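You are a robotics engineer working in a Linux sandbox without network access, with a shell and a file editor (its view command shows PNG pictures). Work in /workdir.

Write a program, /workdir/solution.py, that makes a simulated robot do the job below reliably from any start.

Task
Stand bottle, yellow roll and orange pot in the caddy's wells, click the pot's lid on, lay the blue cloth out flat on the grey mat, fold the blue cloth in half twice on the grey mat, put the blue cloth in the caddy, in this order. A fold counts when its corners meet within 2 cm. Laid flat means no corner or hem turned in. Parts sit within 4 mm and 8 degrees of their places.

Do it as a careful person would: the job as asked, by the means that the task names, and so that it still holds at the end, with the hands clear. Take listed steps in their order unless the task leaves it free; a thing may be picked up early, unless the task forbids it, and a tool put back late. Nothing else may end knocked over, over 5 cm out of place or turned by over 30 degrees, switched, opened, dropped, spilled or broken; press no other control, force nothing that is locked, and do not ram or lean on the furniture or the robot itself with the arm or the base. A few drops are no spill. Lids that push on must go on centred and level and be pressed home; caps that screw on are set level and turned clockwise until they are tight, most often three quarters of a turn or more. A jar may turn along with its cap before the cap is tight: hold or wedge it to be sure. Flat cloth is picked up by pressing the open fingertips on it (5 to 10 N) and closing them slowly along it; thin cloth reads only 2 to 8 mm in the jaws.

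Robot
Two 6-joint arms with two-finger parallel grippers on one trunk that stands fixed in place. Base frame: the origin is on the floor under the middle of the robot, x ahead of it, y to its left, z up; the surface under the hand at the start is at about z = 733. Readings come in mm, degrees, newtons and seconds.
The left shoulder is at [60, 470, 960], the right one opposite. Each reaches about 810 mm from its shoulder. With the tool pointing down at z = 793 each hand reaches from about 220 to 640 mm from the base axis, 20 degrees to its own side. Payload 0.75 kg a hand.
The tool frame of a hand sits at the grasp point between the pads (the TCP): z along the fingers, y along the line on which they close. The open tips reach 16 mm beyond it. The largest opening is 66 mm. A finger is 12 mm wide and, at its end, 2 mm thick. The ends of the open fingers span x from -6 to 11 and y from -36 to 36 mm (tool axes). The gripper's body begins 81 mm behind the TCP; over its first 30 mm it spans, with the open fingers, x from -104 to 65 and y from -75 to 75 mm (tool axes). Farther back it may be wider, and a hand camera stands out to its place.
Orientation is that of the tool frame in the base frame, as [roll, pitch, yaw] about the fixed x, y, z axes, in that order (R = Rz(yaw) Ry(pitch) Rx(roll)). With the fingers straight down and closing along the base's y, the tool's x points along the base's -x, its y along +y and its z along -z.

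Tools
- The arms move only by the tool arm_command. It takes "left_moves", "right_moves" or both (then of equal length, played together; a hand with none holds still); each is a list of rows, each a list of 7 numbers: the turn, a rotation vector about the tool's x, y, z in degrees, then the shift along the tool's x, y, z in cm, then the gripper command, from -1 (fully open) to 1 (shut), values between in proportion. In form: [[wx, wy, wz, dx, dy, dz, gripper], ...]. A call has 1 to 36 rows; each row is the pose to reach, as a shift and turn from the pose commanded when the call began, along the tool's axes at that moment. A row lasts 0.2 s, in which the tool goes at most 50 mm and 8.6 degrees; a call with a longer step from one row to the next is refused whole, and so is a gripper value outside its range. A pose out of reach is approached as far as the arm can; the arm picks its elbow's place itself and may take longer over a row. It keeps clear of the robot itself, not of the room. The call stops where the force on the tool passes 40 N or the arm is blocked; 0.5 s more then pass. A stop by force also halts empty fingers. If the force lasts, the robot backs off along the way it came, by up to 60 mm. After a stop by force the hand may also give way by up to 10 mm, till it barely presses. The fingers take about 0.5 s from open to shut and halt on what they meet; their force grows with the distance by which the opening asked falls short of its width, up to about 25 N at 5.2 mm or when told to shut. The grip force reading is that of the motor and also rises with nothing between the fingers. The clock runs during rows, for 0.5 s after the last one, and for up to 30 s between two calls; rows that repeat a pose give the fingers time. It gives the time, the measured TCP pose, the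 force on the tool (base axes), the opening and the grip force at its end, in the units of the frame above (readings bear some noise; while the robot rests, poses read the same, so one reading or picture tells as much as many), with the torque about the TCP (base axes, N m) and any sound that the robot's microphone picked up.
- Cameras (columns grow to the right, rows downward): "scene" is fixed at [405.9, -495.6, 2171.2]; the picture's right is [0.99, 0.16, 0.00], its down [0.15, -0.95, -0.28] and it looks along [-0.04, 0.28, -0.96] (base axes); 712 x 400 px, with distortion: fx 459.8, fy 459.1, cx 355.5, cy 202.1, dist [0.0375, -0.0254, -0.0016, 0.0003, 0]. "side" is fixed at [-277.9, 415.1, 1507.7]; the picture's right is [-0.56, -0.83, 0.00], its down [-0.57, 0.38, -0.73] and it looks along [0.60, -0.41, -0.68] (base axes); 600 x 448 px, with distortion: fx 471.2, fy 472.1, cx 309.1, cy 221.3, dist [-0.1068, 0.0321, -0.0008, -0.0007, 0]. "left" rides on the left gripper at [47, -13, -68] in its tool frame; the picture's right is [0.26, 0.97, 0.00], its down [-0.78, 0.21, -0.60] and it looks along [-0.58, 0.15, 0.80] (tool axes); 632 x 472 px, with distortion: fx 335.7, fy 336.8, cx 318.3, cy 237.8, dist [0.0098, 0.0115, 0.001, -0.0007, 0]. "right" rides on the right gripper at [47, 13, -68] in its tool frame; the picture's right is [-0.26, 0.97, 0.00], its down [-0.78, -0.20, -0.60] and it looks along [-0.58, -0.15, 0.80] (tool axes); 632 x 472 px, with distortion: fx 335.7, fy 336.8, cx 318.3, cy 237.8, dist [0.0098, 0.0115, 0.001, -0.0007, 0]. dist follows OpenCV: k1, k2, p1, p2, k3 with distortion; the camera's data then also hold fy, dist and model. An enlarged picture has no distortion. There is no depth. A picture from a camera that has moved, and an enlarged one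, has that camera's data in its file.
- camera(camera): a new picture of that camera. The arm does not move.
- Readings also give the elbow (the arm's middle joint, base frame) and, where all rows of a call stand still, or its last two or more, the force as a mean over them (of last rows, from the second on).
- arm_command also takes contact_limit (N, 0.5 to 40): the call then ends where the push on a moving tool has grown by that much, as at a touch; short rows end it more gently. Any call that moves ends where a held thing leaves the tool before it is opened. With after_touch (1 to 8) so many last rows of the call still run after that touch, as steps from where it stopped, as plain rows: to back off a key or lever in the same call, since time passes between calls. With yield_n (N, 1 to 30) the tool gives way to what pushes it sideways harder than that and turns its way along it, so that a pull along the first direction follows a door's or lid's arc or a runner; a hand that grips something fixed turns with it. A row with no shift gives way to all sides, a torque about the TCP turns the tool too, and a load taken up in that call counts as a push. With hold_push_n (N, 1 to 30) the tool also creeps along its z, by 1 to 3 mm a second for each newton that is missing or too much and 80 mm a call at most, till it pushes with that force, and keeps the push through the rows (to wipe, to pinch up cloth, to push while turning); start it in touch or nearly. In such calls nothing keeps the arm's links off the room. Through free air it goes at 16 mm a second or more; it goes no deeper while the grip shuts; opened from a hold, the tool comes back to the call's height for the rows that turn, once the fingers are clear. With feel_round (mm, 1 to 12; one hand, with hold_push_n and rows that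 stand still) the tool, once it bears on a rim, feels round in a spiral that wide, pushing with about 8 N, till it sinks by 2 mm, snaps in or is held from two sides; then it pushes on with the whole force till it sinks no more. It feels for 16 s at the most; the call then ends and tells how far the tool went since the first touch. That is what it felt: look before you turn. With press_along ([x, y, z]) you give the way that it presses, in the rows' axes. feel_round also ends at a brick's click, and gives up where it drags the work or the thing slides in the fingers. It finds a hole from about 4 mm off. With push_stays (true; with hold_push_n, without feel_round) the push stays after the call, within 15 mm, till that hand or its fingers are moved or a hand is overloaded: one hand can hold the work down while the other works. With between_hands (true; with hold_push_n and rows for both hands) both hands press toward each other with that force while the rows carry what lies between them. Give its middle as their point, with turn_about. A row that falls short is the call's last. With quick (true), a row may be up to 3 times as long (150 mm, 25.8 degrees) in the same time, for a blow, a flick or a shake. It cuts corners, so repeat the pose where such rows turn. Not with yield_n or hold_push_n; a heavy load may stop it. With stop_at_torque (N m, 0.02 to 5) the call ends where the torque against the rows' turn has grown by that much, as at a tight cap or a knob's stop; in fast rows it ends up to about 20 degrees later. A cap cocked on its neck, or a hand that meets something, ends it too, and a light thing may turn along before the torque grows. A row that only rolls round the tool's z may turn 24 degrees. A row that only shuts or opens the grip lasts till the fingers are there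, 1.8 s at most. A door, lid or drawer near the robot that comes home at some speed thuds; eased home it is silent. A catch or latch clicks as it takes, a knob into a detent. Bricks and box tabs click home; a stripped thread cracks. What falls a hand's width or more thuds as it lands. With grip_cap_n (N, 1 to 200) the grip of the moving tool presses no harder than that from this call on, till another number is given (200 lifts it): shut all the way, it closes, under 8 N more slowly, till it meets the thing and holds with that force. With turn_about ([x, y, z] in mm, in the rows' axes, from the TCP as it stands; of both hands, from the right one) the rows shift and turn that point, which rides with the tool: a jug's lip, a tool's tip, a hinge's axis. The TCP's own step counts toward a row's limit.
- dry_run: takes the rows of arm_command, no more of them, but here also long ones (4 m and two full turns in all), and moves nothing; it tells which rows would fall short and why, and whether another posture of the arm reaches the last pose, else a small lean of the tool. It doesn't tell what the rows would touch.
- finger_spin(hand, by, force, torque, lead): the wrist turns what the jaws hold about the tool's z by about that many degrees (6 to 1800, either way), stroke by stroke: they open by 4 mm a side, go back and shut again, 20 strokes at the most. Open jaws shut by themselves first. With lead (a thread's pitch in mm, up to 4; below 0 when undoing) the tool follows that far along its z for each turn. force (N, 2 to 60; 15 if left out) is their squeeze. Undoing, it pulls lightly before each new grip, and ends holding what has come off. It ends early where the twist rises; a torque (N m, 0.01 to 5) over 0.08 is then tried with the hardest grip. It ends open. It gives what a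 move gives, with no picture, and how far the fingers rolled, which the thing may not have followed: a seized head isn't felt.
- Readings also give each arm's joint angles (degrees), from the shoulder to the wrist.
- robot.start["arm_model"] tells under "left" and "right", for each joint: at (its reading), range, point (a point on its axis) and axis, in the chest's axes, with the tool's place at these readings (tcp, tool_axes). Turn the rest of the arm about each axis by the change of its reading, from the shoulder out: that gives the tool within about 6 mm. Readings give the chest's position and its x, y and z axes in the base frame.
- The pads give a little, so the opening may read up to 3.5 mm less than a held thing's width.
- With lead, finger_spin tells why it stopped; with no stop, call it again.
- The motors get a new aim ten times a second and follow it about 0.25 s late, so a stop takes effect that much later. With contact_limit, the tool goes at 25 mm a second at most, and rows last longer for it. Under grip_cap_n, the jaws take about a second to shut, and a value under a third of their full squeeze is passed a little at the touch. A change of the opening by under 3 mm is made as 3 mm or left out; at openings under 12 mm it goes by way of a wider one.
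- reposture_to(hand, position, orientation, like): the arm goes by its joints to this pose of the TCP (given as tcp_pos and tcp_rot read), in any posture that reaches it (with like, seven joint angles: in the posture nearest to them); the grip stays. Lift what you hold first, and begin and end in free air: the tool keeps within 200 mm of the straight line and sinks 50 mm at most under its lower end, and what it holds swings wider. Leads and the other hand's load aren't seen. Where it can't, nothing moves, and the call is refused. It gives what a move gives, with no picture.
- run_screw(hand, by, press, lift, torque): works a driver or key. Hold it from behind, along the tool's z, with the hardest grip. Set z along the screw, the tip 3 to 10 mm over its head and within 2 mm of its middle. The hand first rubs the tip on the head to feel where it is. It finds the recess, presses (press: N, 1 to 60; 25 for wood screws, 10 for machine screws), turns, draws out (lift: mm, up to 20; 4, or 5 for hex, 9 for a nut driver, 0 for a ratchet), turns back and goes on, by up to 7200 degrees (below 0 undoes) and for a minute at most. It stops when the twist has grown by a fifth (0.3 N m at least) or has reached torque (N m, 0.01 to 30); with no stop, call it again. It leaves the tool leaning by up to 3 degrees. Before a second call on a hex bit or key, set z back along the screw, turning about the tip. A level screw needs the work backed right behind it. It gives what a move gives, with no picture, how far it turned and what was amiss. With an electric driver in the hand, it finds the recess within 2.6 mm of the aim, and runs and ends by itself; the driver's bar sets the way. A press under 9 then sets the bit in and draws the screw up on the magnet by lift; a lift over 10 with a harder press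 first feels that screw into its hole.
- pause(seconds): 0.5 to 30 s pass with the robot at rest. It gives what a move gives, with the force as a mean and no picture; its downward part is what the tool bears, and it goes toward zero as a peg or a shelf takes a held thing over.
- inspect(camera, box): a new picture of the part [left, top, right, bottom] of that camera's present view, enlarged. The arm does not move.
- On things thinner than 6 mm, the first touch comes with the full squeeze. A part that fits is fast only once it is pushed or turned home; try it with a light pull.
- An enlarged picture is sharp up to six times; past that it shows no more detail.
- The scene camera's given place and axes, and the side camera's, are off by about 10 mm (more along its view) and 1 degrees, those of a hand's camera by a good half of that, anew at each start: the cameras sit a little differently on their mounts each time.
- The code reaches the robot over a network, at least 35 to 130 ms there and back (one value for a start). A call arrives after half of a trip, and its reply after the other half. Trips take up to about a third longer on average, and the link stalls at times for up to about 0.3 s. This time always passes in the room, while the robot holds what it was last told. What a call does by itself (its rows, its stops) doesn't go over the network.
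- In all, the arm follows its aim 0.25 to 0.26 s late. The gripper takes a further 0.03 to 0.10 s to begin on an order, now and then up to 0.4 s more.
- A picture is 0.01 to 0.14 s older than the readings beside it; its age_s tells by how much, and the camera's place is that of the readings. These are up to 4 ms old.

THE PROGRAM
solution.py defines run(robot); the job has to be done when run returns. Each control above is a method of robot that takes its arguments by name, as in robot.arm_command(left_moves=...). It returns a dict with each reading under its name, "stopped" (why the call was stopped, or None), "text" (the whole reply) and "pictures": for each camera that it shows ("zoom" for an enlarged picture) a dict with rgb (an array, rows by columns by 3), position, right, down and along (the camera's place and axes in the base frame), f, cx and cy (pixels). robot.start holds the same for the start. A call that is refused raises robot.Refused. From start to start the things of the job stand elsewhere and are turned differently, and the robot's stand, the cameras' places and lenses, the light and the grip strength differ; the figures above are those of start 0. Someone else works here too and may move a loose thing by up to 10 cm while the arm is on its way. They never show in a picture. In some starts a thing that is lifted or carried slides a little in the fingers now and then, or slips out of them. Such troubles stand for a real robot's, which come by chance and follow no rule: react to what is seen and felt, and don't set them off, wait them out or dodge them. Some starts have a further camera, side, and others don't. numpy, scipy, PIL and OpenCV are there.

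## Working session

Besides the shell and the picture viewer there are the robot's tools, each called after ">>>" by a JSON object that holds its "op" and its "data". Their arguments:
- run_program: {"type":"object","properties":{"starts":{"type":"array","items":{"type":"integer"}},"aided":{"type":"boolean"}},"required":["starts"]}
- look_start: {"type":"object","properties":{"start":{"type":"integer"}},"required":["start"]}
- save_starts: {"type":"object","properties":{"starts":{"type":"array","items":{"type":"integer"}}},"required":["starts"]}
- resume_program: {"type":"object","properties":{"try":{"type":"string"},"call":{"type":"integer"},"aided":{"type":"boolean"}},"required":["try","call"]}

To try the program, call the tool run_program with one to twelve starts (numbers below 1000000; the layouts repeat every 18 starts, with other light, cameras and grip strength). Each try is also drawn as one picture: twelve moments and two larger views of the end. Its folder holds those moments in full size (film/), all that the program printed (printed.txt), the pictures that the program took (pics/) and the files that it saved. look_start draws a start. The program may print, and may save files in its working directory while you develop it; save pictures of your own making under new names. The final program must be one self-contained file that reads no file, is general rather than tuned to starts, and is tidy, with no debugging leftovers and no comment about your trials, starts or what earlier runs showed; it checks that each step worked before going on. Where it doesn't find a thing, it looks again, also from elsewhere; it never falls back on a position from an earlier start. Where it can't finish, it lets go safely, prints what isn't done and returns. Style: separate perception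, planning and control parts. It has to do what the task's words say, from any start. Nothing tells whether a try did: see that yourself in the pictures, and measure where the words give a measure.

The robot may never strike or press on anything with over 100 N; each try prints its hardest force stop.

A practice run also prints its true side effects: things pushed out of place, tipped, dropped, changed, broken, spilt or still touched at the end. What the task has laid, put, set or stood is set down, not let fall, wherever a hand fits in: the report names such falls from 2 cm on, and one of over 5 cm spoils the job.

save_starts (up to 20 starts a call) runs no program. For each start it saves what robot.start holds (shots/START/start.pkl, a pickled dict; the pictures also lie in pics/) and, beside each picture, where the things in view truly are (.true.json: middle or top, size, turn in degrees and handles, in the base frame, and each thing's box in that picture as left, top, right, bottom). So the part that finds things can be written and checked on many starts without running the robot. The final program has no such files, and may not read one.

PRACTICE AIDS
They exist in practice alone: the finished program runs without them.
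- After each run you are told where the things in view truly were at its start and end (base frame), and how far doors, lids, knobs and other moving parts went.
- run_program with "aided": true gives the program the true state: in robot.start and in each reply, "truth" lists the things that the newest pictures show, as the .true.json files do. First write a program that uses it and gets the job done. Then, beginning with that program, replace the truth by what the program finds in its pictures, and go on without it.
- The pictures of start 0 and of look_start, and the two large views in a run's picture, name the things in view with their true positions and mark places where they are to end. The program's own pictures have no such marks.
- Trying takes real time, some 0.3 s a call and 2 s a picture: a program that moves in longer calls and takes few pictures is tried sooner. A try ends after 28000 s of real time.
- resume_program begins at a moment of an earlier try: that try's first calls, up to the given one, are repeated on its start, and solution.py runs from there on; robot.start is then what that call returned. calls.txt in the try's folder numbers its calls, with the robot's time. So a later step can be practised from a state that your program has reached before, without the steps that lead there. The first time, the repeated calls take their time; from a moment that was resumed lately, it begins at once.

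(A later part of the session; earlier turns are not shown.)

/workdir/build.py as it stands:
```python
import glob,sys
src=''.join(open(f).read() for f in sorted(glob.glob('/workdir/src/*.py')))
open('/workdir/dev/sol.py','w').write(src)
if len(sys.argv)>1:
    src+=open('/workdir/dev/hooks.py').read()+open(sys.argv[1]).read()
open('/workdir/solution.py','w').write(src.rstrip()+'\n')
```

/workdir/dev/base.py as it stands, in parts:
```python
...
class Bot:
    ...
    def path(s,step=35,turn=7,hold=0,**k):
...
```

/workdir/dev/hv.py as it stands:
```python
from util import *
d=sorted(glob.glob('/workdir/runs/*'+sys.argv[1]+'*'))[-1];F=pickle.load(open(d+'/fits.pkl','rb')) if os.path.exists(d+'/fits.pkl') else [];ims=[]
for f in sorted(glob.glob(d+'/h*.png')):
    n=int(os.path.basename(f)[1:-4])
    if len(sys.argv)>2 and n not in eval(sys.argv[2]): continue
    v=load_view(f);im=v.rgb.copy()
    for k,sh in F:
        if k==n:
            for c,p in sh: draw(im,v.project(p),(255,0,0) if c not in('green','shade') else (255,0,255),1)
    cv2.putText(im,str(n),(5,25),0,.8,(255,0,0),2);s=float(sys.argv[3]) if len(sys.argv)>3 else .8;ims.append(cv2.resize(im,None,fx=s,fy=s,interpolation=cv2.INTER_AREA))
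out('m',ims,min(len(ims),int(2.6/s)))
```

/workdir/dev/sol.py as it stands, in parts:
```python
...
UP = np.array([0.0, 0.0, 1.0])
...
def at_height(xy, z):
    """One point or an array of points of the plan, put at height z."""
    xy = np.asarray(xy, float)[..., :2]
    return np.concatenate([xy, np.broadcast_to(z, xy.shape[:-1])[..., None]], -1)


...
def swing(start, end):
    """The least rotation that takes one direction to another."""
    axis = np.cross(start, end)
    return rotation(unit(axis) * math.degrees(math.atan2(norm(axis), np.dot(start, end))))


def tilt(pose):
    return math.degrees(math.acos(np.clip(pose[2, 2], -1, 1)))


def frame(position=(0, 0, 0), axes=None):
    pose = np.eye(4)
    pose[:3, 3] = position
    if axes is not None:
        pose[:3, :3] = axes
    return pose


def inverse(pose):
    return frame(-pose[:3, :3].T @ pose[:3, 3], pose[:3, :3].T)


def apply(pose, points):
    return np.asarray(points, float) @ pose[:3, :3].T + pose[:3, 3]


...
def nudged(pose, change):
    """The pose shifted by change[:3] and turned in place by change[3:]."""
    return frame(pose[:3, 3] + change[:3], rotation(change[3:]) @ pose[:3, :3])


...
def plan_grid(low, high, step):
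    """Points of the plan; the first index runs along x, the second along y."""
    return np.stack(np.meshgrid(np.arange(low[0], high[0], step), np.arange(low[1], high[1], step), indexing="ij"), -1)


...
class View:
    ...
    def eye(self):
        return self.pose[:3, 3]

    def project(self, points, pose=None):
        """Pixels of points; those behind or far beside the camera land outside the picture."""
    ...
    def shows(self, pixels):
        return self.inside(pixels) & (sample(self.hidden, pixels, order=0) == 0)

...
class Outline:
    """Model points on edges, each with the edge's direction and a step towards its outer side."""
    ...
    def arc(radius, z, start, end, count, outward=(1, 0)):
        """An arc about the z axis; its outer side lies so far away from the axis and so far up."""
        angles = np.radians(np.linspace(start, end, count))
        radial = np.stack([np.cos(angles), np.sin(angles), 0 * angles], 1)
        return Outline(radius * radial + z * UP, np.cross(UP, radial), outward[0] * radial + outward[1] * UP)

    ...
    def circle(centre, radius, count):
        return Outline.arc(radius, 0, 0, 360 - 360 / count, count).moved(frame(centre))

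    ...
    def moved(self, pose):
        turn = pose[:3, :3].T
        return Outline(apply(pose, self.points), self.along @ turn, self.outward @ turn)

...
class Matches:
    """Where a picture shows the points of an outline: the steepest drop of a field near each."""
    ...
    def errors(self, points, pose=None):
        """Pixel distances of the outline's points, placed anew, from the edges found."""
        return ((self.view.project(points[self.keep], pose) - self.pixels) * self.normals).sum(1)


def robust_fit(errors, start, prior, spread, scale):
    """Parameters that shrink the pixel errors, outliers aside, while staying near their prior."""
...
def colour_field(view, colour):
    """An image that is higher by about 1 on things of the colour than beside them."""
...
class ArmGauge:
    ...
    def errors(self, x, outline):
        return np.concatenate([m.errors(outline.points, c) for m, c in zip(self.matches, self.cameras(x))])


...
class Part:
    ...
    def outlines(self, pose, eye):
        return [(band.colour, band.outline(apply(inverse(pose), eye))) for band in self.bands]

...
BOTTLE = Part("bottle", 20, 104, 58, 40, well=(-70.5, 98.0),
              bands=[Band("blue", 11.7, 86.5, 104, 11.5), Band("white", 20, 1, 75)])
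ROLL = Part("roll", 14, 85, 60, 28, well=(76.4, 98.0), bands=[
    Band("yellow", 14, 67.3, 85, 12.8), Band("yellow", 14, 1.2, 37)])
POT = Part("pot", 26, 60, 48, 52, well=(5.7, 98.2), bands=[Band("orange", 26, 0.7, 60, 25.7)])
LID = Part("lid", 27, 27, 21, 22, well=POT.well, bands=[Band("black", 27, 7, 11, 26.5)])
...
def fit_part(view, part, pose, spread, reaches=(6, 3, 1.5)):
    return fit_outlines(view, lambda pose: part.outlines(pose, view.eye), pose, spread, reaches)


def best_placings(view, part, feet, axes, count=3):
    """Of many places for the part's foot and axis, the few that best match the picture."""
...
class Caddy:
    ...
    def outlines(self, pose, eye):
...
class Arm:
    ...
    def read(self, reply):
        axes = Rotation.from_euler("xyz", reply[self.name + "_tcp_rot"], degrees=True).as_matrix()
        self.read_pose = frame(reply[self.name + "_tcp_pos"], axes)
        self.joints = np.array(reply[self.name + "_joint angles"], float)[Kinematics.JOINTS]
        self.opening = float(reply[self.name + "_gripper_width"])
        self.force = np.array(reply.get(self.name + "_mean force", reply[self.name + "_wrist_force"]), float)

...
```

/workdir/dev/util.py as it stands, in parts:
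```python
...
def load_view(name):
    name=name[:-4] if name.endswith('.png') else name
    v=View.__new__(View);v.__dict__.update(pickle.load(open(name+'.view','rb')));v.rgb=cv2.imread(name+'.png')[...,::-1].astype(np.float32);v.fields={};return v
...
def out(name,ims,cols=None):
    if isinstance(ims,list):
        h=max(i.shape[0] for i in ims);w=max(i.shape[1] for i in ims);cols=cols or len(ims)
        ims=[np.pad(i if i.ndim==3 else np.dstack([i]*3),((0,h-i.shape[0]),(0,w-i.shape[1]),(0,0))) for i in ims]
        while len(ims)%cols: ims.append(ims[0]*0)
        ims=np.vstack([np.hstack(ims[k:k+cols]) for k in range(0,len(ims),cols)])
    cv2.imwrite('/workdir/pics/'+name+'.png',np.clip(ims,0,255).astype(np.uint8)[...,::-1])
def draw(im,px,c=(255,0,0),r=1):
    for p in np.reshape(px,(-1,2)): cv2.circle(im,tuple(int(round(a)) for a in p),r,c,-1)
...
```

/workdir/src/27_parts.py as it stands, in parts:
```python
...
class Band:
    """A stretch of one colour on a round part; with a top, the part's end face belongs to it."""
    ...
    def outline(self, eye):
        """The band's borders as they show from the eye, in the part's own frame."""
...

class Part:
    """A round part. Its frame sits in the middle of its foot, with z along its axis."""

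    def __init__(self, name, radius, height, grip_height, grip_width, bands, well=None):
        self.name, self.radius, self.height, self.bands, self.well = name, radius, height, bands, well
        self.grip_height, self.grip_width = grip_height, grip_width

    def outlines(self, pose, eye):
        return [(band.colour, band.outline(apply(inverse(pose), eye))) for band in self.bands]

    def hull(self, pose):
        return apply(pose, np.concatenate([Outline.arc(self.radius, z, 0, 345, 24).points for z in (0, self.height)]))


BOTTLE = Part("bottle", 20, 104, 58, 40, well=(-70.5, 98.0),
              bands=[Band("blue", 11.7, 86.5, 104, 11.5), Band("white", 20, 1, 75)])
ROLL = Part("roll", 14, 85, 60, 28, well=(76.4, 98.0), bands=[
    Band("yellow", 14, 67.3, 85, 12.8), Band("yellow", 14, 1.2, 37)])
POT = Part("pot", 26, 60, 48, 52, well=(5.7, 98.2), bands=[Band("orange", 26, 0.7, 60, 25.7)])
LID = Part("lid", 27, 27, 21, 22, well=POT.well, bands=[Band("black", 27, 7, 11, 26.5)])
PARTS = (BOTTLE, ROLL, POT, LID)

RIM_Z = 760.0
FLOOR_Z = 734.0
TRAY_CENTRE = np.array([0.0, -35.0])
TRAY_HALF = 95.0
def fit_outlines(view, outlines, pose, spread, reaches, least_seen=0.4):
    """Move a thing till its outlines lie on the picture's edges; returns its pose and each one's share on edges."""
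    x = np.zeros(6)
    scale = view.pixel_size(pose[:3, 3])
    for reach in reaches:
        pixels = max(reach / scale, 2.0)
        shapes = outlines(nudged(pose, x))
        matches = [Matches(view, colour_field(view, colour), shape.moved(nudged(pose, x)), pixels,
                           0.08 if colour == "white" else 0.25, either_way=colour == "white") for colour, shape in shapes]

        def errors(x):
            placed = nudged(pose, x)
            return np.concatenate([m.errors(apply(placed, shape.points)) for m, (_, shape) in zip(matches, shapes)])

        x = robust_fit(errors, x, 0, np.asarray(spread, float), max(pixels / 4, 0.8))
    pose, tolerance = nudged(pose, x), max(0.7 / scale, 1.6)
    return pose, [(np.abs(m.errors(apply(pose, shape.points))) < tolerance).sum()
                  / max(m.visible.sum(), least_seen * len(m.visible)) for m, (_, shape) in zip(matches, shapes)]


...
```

View /workdir/pics/m.png

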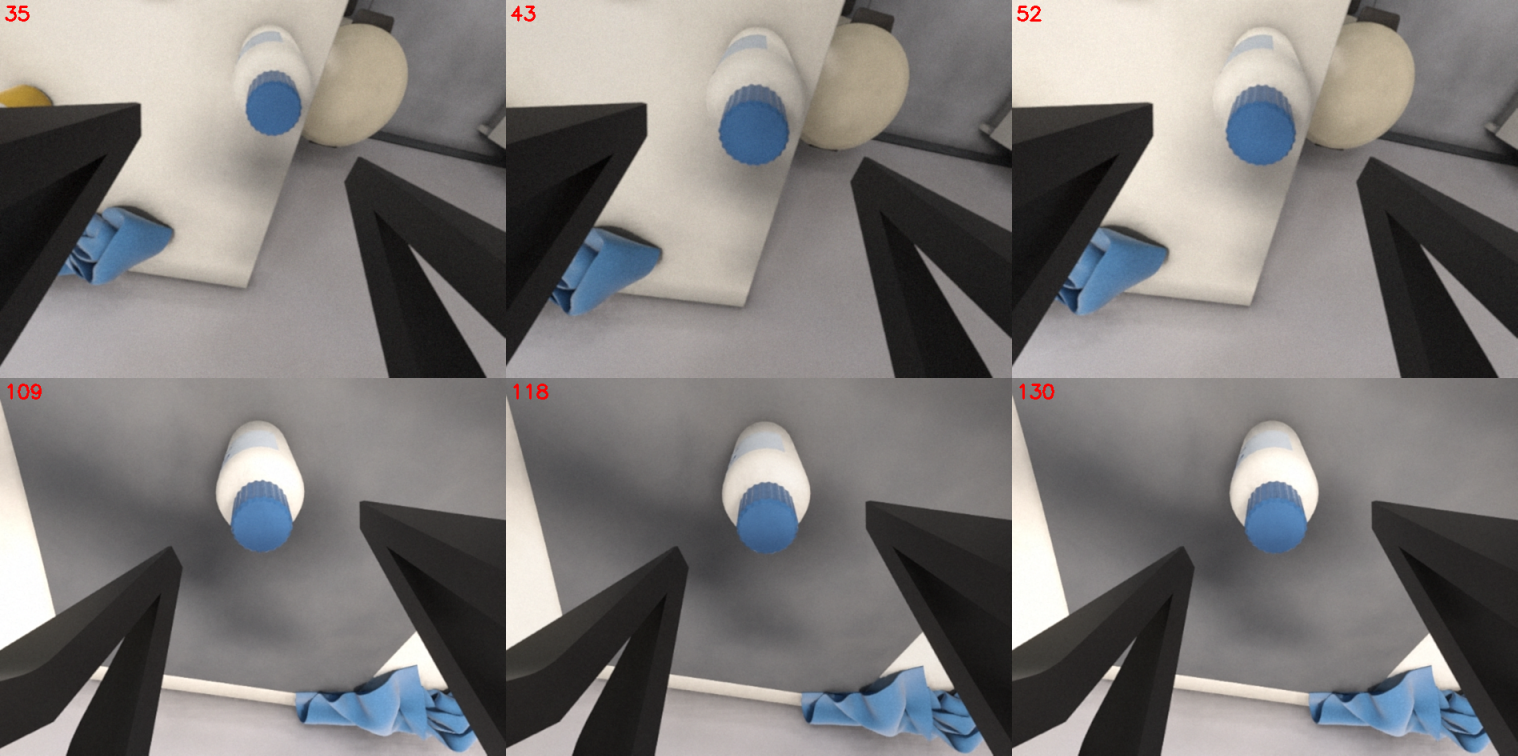

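```bash
cd /workdir && cat > dev/t6.py <<'E'
from util import *
d='/workdir/runs/020_start0/';ims=[]
for n,f in ((35,(374,459.5,730)),(43,(374,459.5,730)),(109,(334.5,4.5,733))):
    v=load_view(d+'h%03d'%n);f=np.array(f,float)
    places=plan_grid(f[:2]-130,f[:2]+130,2.5).reshape(-1,2);feet=at_height(places,f[2])
    B=best_placings(v,BOTTLE,feet,np.tile(UP,(len(feet),1)))
    for b in B+[frame(f)]:
        p,s=fit_part(v,BOTTLE,b,[8,8,.4,.2,.2,1]);print(n,b[:3,3],p[:3,3],np.round(s,2).tolist())
    im=v.rgb.copy();im2=np.dstack([colour_field(v,'blue')*255]*3)
    c=v.project(f+[0,0,80]).astype(int);sl=(slice(max(c[1]-130,0),c[1]+110),slice(c[0]-90,c[0]+90))
    for I in (im,im2):
        I=cv2.resize(I[sl],None,fx=2,fy=2)
        for col,sh in BOTTLE.outlines(p,v.eye): draw(I,2*(v.project(apply(p,sh.points))-[sl[1].start,sl[0].start])+.5)
        ims.append(I)
out('m',ims,6)
E
python3 dev/t6.py
```

```text
35 [376.5 459.5 730. ] [374.2 459.6 729.3] [0.56, 0.79]
35 [501.5 377.  730. ] [502.9 374.9 730.1] [0.44, 0.08]
35 [474. 402. 730.] [476.6 404.9 730. ] [0.23, 0.03]
35 [374.  459.5 730. ] [374.2 459.6 729.3] [0.56, 0.79]
43 [376.5 459.5 730. ] [374.1 459.  729.1] [0.54, 0.89]
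43 [459. 407. 730.] [461.6 404.7 730. ] [0.17, 0.0]
43 [486.5 384.5 730. ] [484.8 383.4 730. ] [0.42, 0.09]
43 [374.  459.5 730. ] [374.1 459.  729.1] [0.54, 0.89]
109 [337.    4.5 733. ] [334.5   4.3 732.4] [0.56, 1.0]
109 [462. 122. 733.] [461.4 123.1 733.1] [0.29, 0.02]
109 [462. 107. 733.] [463.1 108.2 732.7] [0.29, 0.03]
109 [334.5   4.5 733. ] [334.4   4.3 732.4] [0.56, 1.0]
```

View /workdir/pics/m.png

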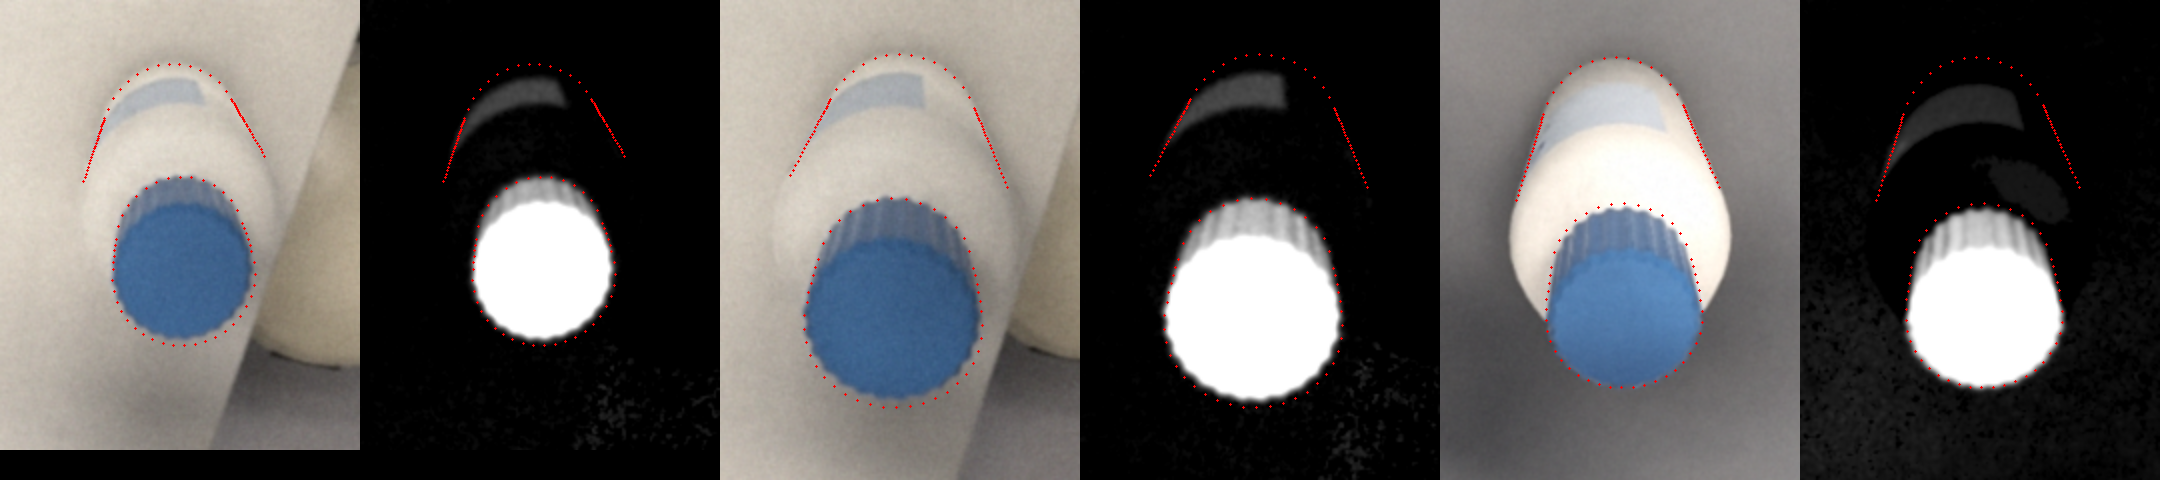

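```bash
cd /workdir && awk '/roll done/{f=1} f' runs/020_start2/log.txt | head -24 | cut -c1-150; sed -n 200,220p runs/020_start2/calls.txt | cut -c1-150; python3 dev/hv.py 020_start2 "range(200,219)" .6
```

```text
roll done 194 253
     .find_part 200 pot [302.1 461.6 730.8]
     .find_part 202 pot [302.  461.4 730.9]
     .find_held 210 pot foot [346.9 415.8 761.9] pads [-1.  -0.3 52.9] tilt 49.7
     .find_held 215 pot foot [347.4 416.7 739.6] pads [-1.3 -0.4 51.1] tilt 1.5
218 the pot slid in the fingers and was set down; looking again
FAIL the pot could not be put in its place
saved stowed at call 273 real 353
200 223.4 s camera
201 224.8 s arm_command
202 224.9 s camera
203 226.4 s arm_command
204 227.7 s arm_command
205 228.7 s arm_command
206 230.2 s arm_command
207 231.2 s arm_command
208 231.3 s camera
209 232.4 s arm_command
210 232.5 s camera
211 234.1 s pause
212 234.3 s camera
213 238.0 s arm_command
214 239.1 s arm_command
215 239.2 s camera
216 240.7 s arm_command
217 242.7 s arm_command
218 244.2 s arm_command
219 248.8 s arm_command
220 249.0 s inspect
```

View /workdir/pics/m.png

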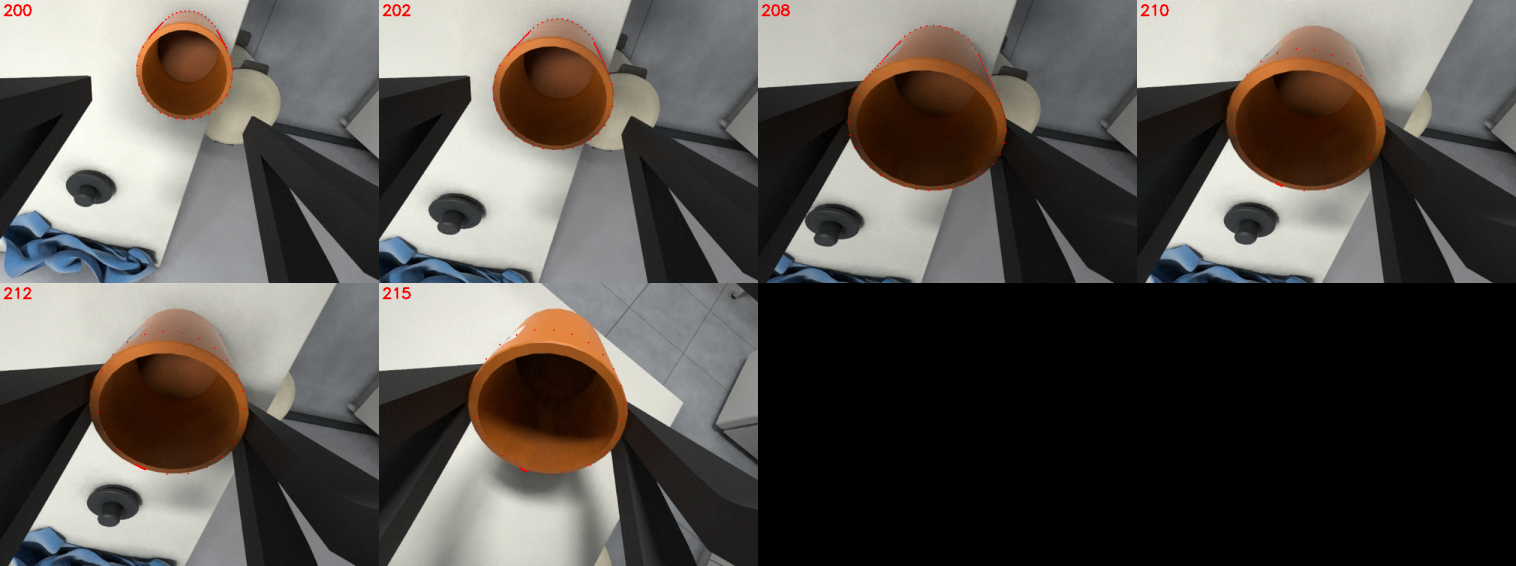

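```bash
cd /workdir && awk '/bottle done/{f=1} f' runs/020_start3/log.txt | cut -c1-120 | grep -v "^     .fitted" | head -70; tail -5 runs/020_start3/log.txt;  python3 dev/hv.py 020_start3 "[141,143,151,224,227,259,348,354,360,362,370,431]" .65
```

```text
bottle done 135 157
     .find_part 141 roll [297.2 239.4 730.9]
     .find_part 144 roll [297.  239.1 730.6]
     .find_part 173 roll [335.7  -1.  734.1]
     .find_part 179 roll [335.6  -1.1 734. ]
225 in roll [ 5.4  1.1 26.6] [-2.4  0.1  9.7]
254 in roll [ 0.3  0.4 16.5] [0.4 0.1 1. ]
255 home roll [0.7 0.5 1.3] [-3.4 -1.  11.2] 
259 seen [ 0.5 -0.8  3.2] 0.8705890113937983 [np.float64(0.875), np.float64(0.4166666666666667)] 
roll done 259 335
     .find_part 265 pot [368.2 393.8 730.8]
     .find_part 267 pot [368.2 393.9 730.7]
     .find_part 302 pot [334.5  -1.5 734.1]
     .find_part 308 pot [334.7  -1.6 734.1]
     .find_held 326 pot foot [ 388.7 -240.4  772.5] pads [-3.1 -1.4 45.2] tilt 1.5
349 in pot [ 0.3  0.9 16.8] [-0.7  0.5  0.9]
350 home pot [ 0.9  1.2 -0.2] [-1.3  0.8  7.1] 
354 seen [9.9 5.3 0.8] 11.72726036634892 [np.float64(0.7631578947368421)] 
pot done 354 443
     .find_part 360 lid [315.4 307.5 730.1]
     .find_part 362 lid [315.2 307.5 729.9]
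     .find_part 393 lid [336.8 -10.3 733.2]
     .find_part 399 lid [337.1 -10.3 732.9]
     .find_held 428 lid foot [ 532.4 -402.9  799.3] pads [-2.1 -3.6 26.7] tilt 21.8
     .find_held 431 lid foot [ 531.  -405.3  813.8] pads [-0.8 -1.6 11.3] tilt 7.8
FAIL the caddy is not where it was
saved stowed at call 432 real 527
     .fitted 428 [ 465.1 -338.   729.6] -132.3 0.78
     .find_held 431 lid foot [ 531.  -405.3  813.8] pads [-0.8 -1.6 11.3] tilt 7.8
     .fitted 431 [ 465.3 -337.6  729.2] -132.3 0.40
FAIL the caddy is not where it was
saved stowed at call 432 real 527
```

View /workdir/pics/m.png

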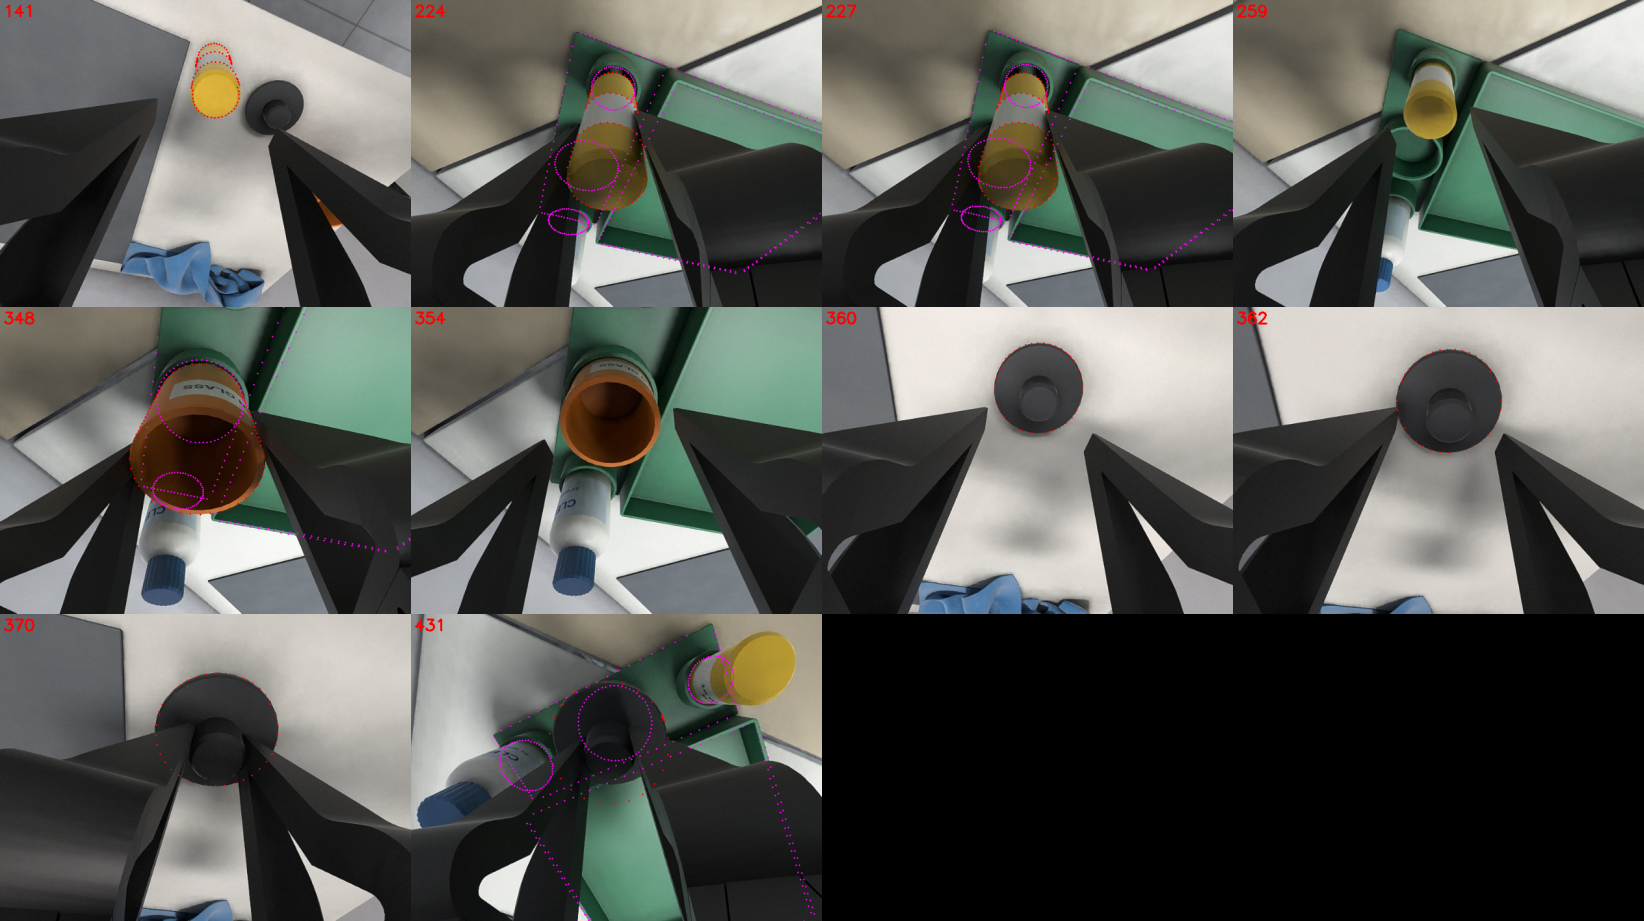

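```bash
cd /workdir && cat > dev/ds.py <<'E'
from util import *
# dataset of hand views with part poses recovered from stored outlines
D=[]
for d in sorted(glob.glob('/workdir/runs/02*'))+['/workdir/runs/018_start1']:
    if not os.path.exists(d+'/fits.pkl'): continue
    for n,sh in pickle.load(open(d+'/fits.pkl','rb')):
        part={'blue':BOTTLE,'yellow':ROLL,'orange':POT,'black':LID}.get(sh[0][0])
        if part is None: continue
        p=sh[0][1][:12];c=p.mean(0);nrm=np.linalg.svd(p-c)[2][2];nrm*=np.sign(nrm[2])
        x=np.linalg.lstsq(np.vstack([np.c_[2*(p-c),np.ones(len(p))],np.r_[nrm,0]]),np.r_[((p-c)**2).sum(1),0],rcond=None)[0]
        top=c+x[:3];D.append((d+'/h%03d'%n,part.name,frame(top-nrm*part.bands[0].high,swing(UP,nrm))))
pickle.dump(D,open('/workdir/dev/ds.pkl','wb'));print(len(D),{n:sum(x[1]==n for x in D) for n in ('bottle','roll','pot','lid')})
E
python3 dev/ds.py; cat > dev/t7.py <<'E'
from util import *
import copy
D=pickle.load(open('/workdir/dev/ds.pkl','rb'))
for part,names in ((BOTTLE,[(0,'radius'),(0,'low'),(0,'top_radius'),(0,'high'),(1,'low')]),(ROLL,[(0,'low'),(0,'top_radius'),(0,'high'),(1,'high'),(1,'low'),(0,'radius')]),(POT,[(0,'low'),(0,'top_radius'),(0,'high')]),(LID,[(0,'low'),(0,'top_radius'),(0,'radius')])):
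    S=[x for x in D if x[1]==part.name and tilt(x[2])<5];S=S[::max(1,len(S)//12)];V=[load_view(x[0]) for x in S];Ps=[x[2] for x in S]
    g0=np.array([getattr(part.bands[b],a) for b,a in names],float);G=len(g0)
    base=[part.outlines(P,v.eye) for P,v in zip(Ps,V)]
    def shapes(g,k,P):
        q=copy.deepcopy(part)
        for (b,a),val in zip(names,g): setattr(q.bands[b],a,val)
        return q.outlines(P,V[k].eye)
    # linearised shapes
    import sol
    oldline=Outline.line
    Outline.line=staticmethod(lambda a,b,o,c: oldline(a,b,o,8))
    B=[shapes(g0,k,Ps[k]) for k in range(len(V))];J=[[[ (s2.points-s1.points)/.01 for (_,s1),(_,s2) in zip(B[k],shapes(g0+.01*np.eye(G)[j],k,Ps[k]))] for j in range(G)] for k in range(len(V))]
    Outline.line=staticmethod(oldline)
    def pts(x,k,b): return B[k][b][1].points+sum(x[j]*J[k][j][b] for j in range(G))
    x=np.zeros(G+6*len(V))
    for reach in (6,4,3):
        M=[[Matches(v,colour_field(v,c),Outline(pts(x,k,b),s.along,s.outward).moved(nudged(Ps[k],x[G+6*k:][:6])),reach,.08 if c=='white' else .25,either_way=c=='white') for b,(c,s) in enumerate(B[k])] for k,v in enumerate(V)]
        err=lambda x:np.concatenate([m.errors(apply(nudged(Ps[k],x[G+6*k:][:6]),pts(x,k,b))) for k in range(len(V)) for b,m in enumerate(M[k])])
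        e0=np.median(np.abs(err(x*0)))
        x=robust_fit(err,x,0,np.r_[np.full(G,1.5),np.tile([3,3,2,1,1,.1],len(V))],reach/4)
    print(part.name,[(b,a,float(v0),round(float(v0+d),2)) for (b,a),v0,d in zip(names,g0,x)],'%.2f -> %.2f'%(e0,np.median(np.abs(err(x)))),x[G:].reshape(-1,6).mean(0))
E
time python3 dev/t7.py
```

```text
239 {'bottle': 117, 'roll': 59, 'pot': 36, 'lid': 27}
bottle [(0, 'radius', 11.7, 11.16), (0, 'low', 86.5, 87.51), (0, 'top_radius', 11.5, 10.88), (0, 'high', 104.0, 104.64), (1, 'low', 1.0, 2.77)] 0.66 -> 0.26 [-0.1 -0.1  0.5  0.2 -0.5  0. ]
roll [(0, 'low', 67.3, 67.63), (0, 'top_radius', 12.8, 13.32), (0, 'high', 85.0, 85.03), (1, 'high', 37.0, 37.82), (1, 'low', 1.2, 2.21), (0, 'radius', 14.0, 13.64)] 0.32 -> 0.24 [-0.1  0.   0.3  0.  -0.3  0. ]
pot [(0, 'low', 0.7, 1.21), (0, 'top_radius', 25.7, 26.01), (0, 'high', 60.0, 59.67)] 0.22 -> 0.20 [-0.1 -0.1  0.  -0.1  0.2 -0. ]
lid [(0, 'low', 7.0, 7.98), (0, 'top_radius', 26.5, 26.72), (0, 'radius', 27.0, 26.75)] 0.35 -> 0.19 [-0.3 -0.1 -0.1  0.1 -0.3  0. ]
real	0m15.451s
user	0m21.663s
sys	0m0.303s
```

```bash
cd /workdir && python3 - <<'E'
p='src/27_parts.py';s=open(p).read()
a=s.index('class Part:');b=s.index('RIM_Z = 760.0')
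s=s[:a]+'''class Part:
    """A round part. Its frame sits in the middle of its foot, with z along its axis."""

    def __init__(self, name, radius, height, grip_height, grip_width, well, bands, bore=None):
        self.name, self.radius, self.height, self.well = name, radius, height, well
        self.grip_height, self.grip_width, self.bands, self.bore = grip_height, grip_width, bands, bore

    def outlines(self, pose, eye):
        eye = apply(inverse(pose), eye)
        shapes = [(band.colour, band.outline(eye)) for band in self.bands]
        if self.bore and eye[2] > self.height:
            shapes.append(("shade", Outline.circle(self.height * UP, self.bore, 36)))
        return shapes

    def hull(self, pose):
        return apply(pose, np.concatenate([Outline.arc(self.radius, z, 0, 345, 24).points for z in (0, self.height)]))


BOTTLE = Part("bottle", 20, 104, 58, 40, (-70.5, 98.0), [Band("blue", 11.2, 87.2, 104.3, 10.9), Band("white", 20, 2.5, 75)])
ROLL = Part("roll", 14, 85, 60, 28, (76.4, 98.0), [Band("yellow", 13.7, 67.6, 85, 13.3), Band("yellow", 13.9, 2.1, 37.7)])
POT = Part("pot", 26, 60, 48, 52, (5.7, 98.2), [Band("orange", 26, 1.2, 59.7, 26)], bore=23)
LID = Part("lid", 27, 27, 21, 22, POT.well, [Band("black", 26.75, 8, 11, 26.7)])
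PARTS = (BOTTLE, ROLL, POT, LID)

'''+s[b:]
s=s.replace("max(0.7 / scale, 1.6)","max(0.8 / scale, 1.6)")
open(p,'w').write(s)
E
python3 build.py; cat > dev/t8.py <<'E'
from util import *
D=pickle.load(open('/workdir/dev/ds.pkl','rb'));ims=[]
for part in PARTS:
    R=[]
    for f,n,P in D:
        if n!=part.name: continue
        v=load_view(f);p,s=fit_part(v,part,P,[3,3,3,2,2,1]);R.append((s,f[14:],tilt(P),p,v))
    S=np.array([r[0] for r in R if len(r[0])==len(R[0][0])]);np.set_printoptions(precision=2);print(part.name,np.percentile(S,[0,5,25,50],axis=0).T)
    for r in sorted(R,key=lambda r:r[0][0])[:4]:
        print('  ',np.array(r[0]),r[1],round(r[2]));v=r[4];im=v.rgb.copy()
        for c,sh in part.outlines(r[3],v.eye): px=v.project(apply(r[3],sh.points));draw(im,px[v.shows(px)])
        ims.append(im[:330,130:520])
out('m',ims,4)
E
python3 dev/t8.py
```

```text
bottle [[0.5  0.77 0.93 0.97]
 [0.62 0.77 0.89 0.98]]
   [0.5 0.8] 020_start0/h083 0
   [0.5  0.82] 020_start0/h085 0
   [0.56 0.98] 020_start0/h087 0
   [0.63 0.9 ] 020_start0/h081 0
roll [[0.85 0.87 0.91 0.95]
 [0.48 0.62 0.85 0.88]]
   [0.85 0.62] 020_start3/h144 0
   [0.87 0.91] 020_start2/h171 0
   [0.87 0.95] 020_start3/h185 1
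   [0.87 0.93] 020_start3/h189 0
pot [[0.68 0.76 0.85 0.87]
 [0.14 0.23 1.   1.  ]]
   [0.68 1.  ] 020_start2/h202 0
   [0.75 0.97] 020_start3/h328 2
   [0.76 1.  ] 020_start2/h200 0
   [0.79 1.  ] 020_start3/h330 1
lid [[0.81 0.81 0.89 0.96]]
   [0.81] 020_start3/h431 8
   [0.81] 020_start3/h428 22
   [0.82] 020_start3/h393 0
   [0.85] 020_start3/h409 1
```

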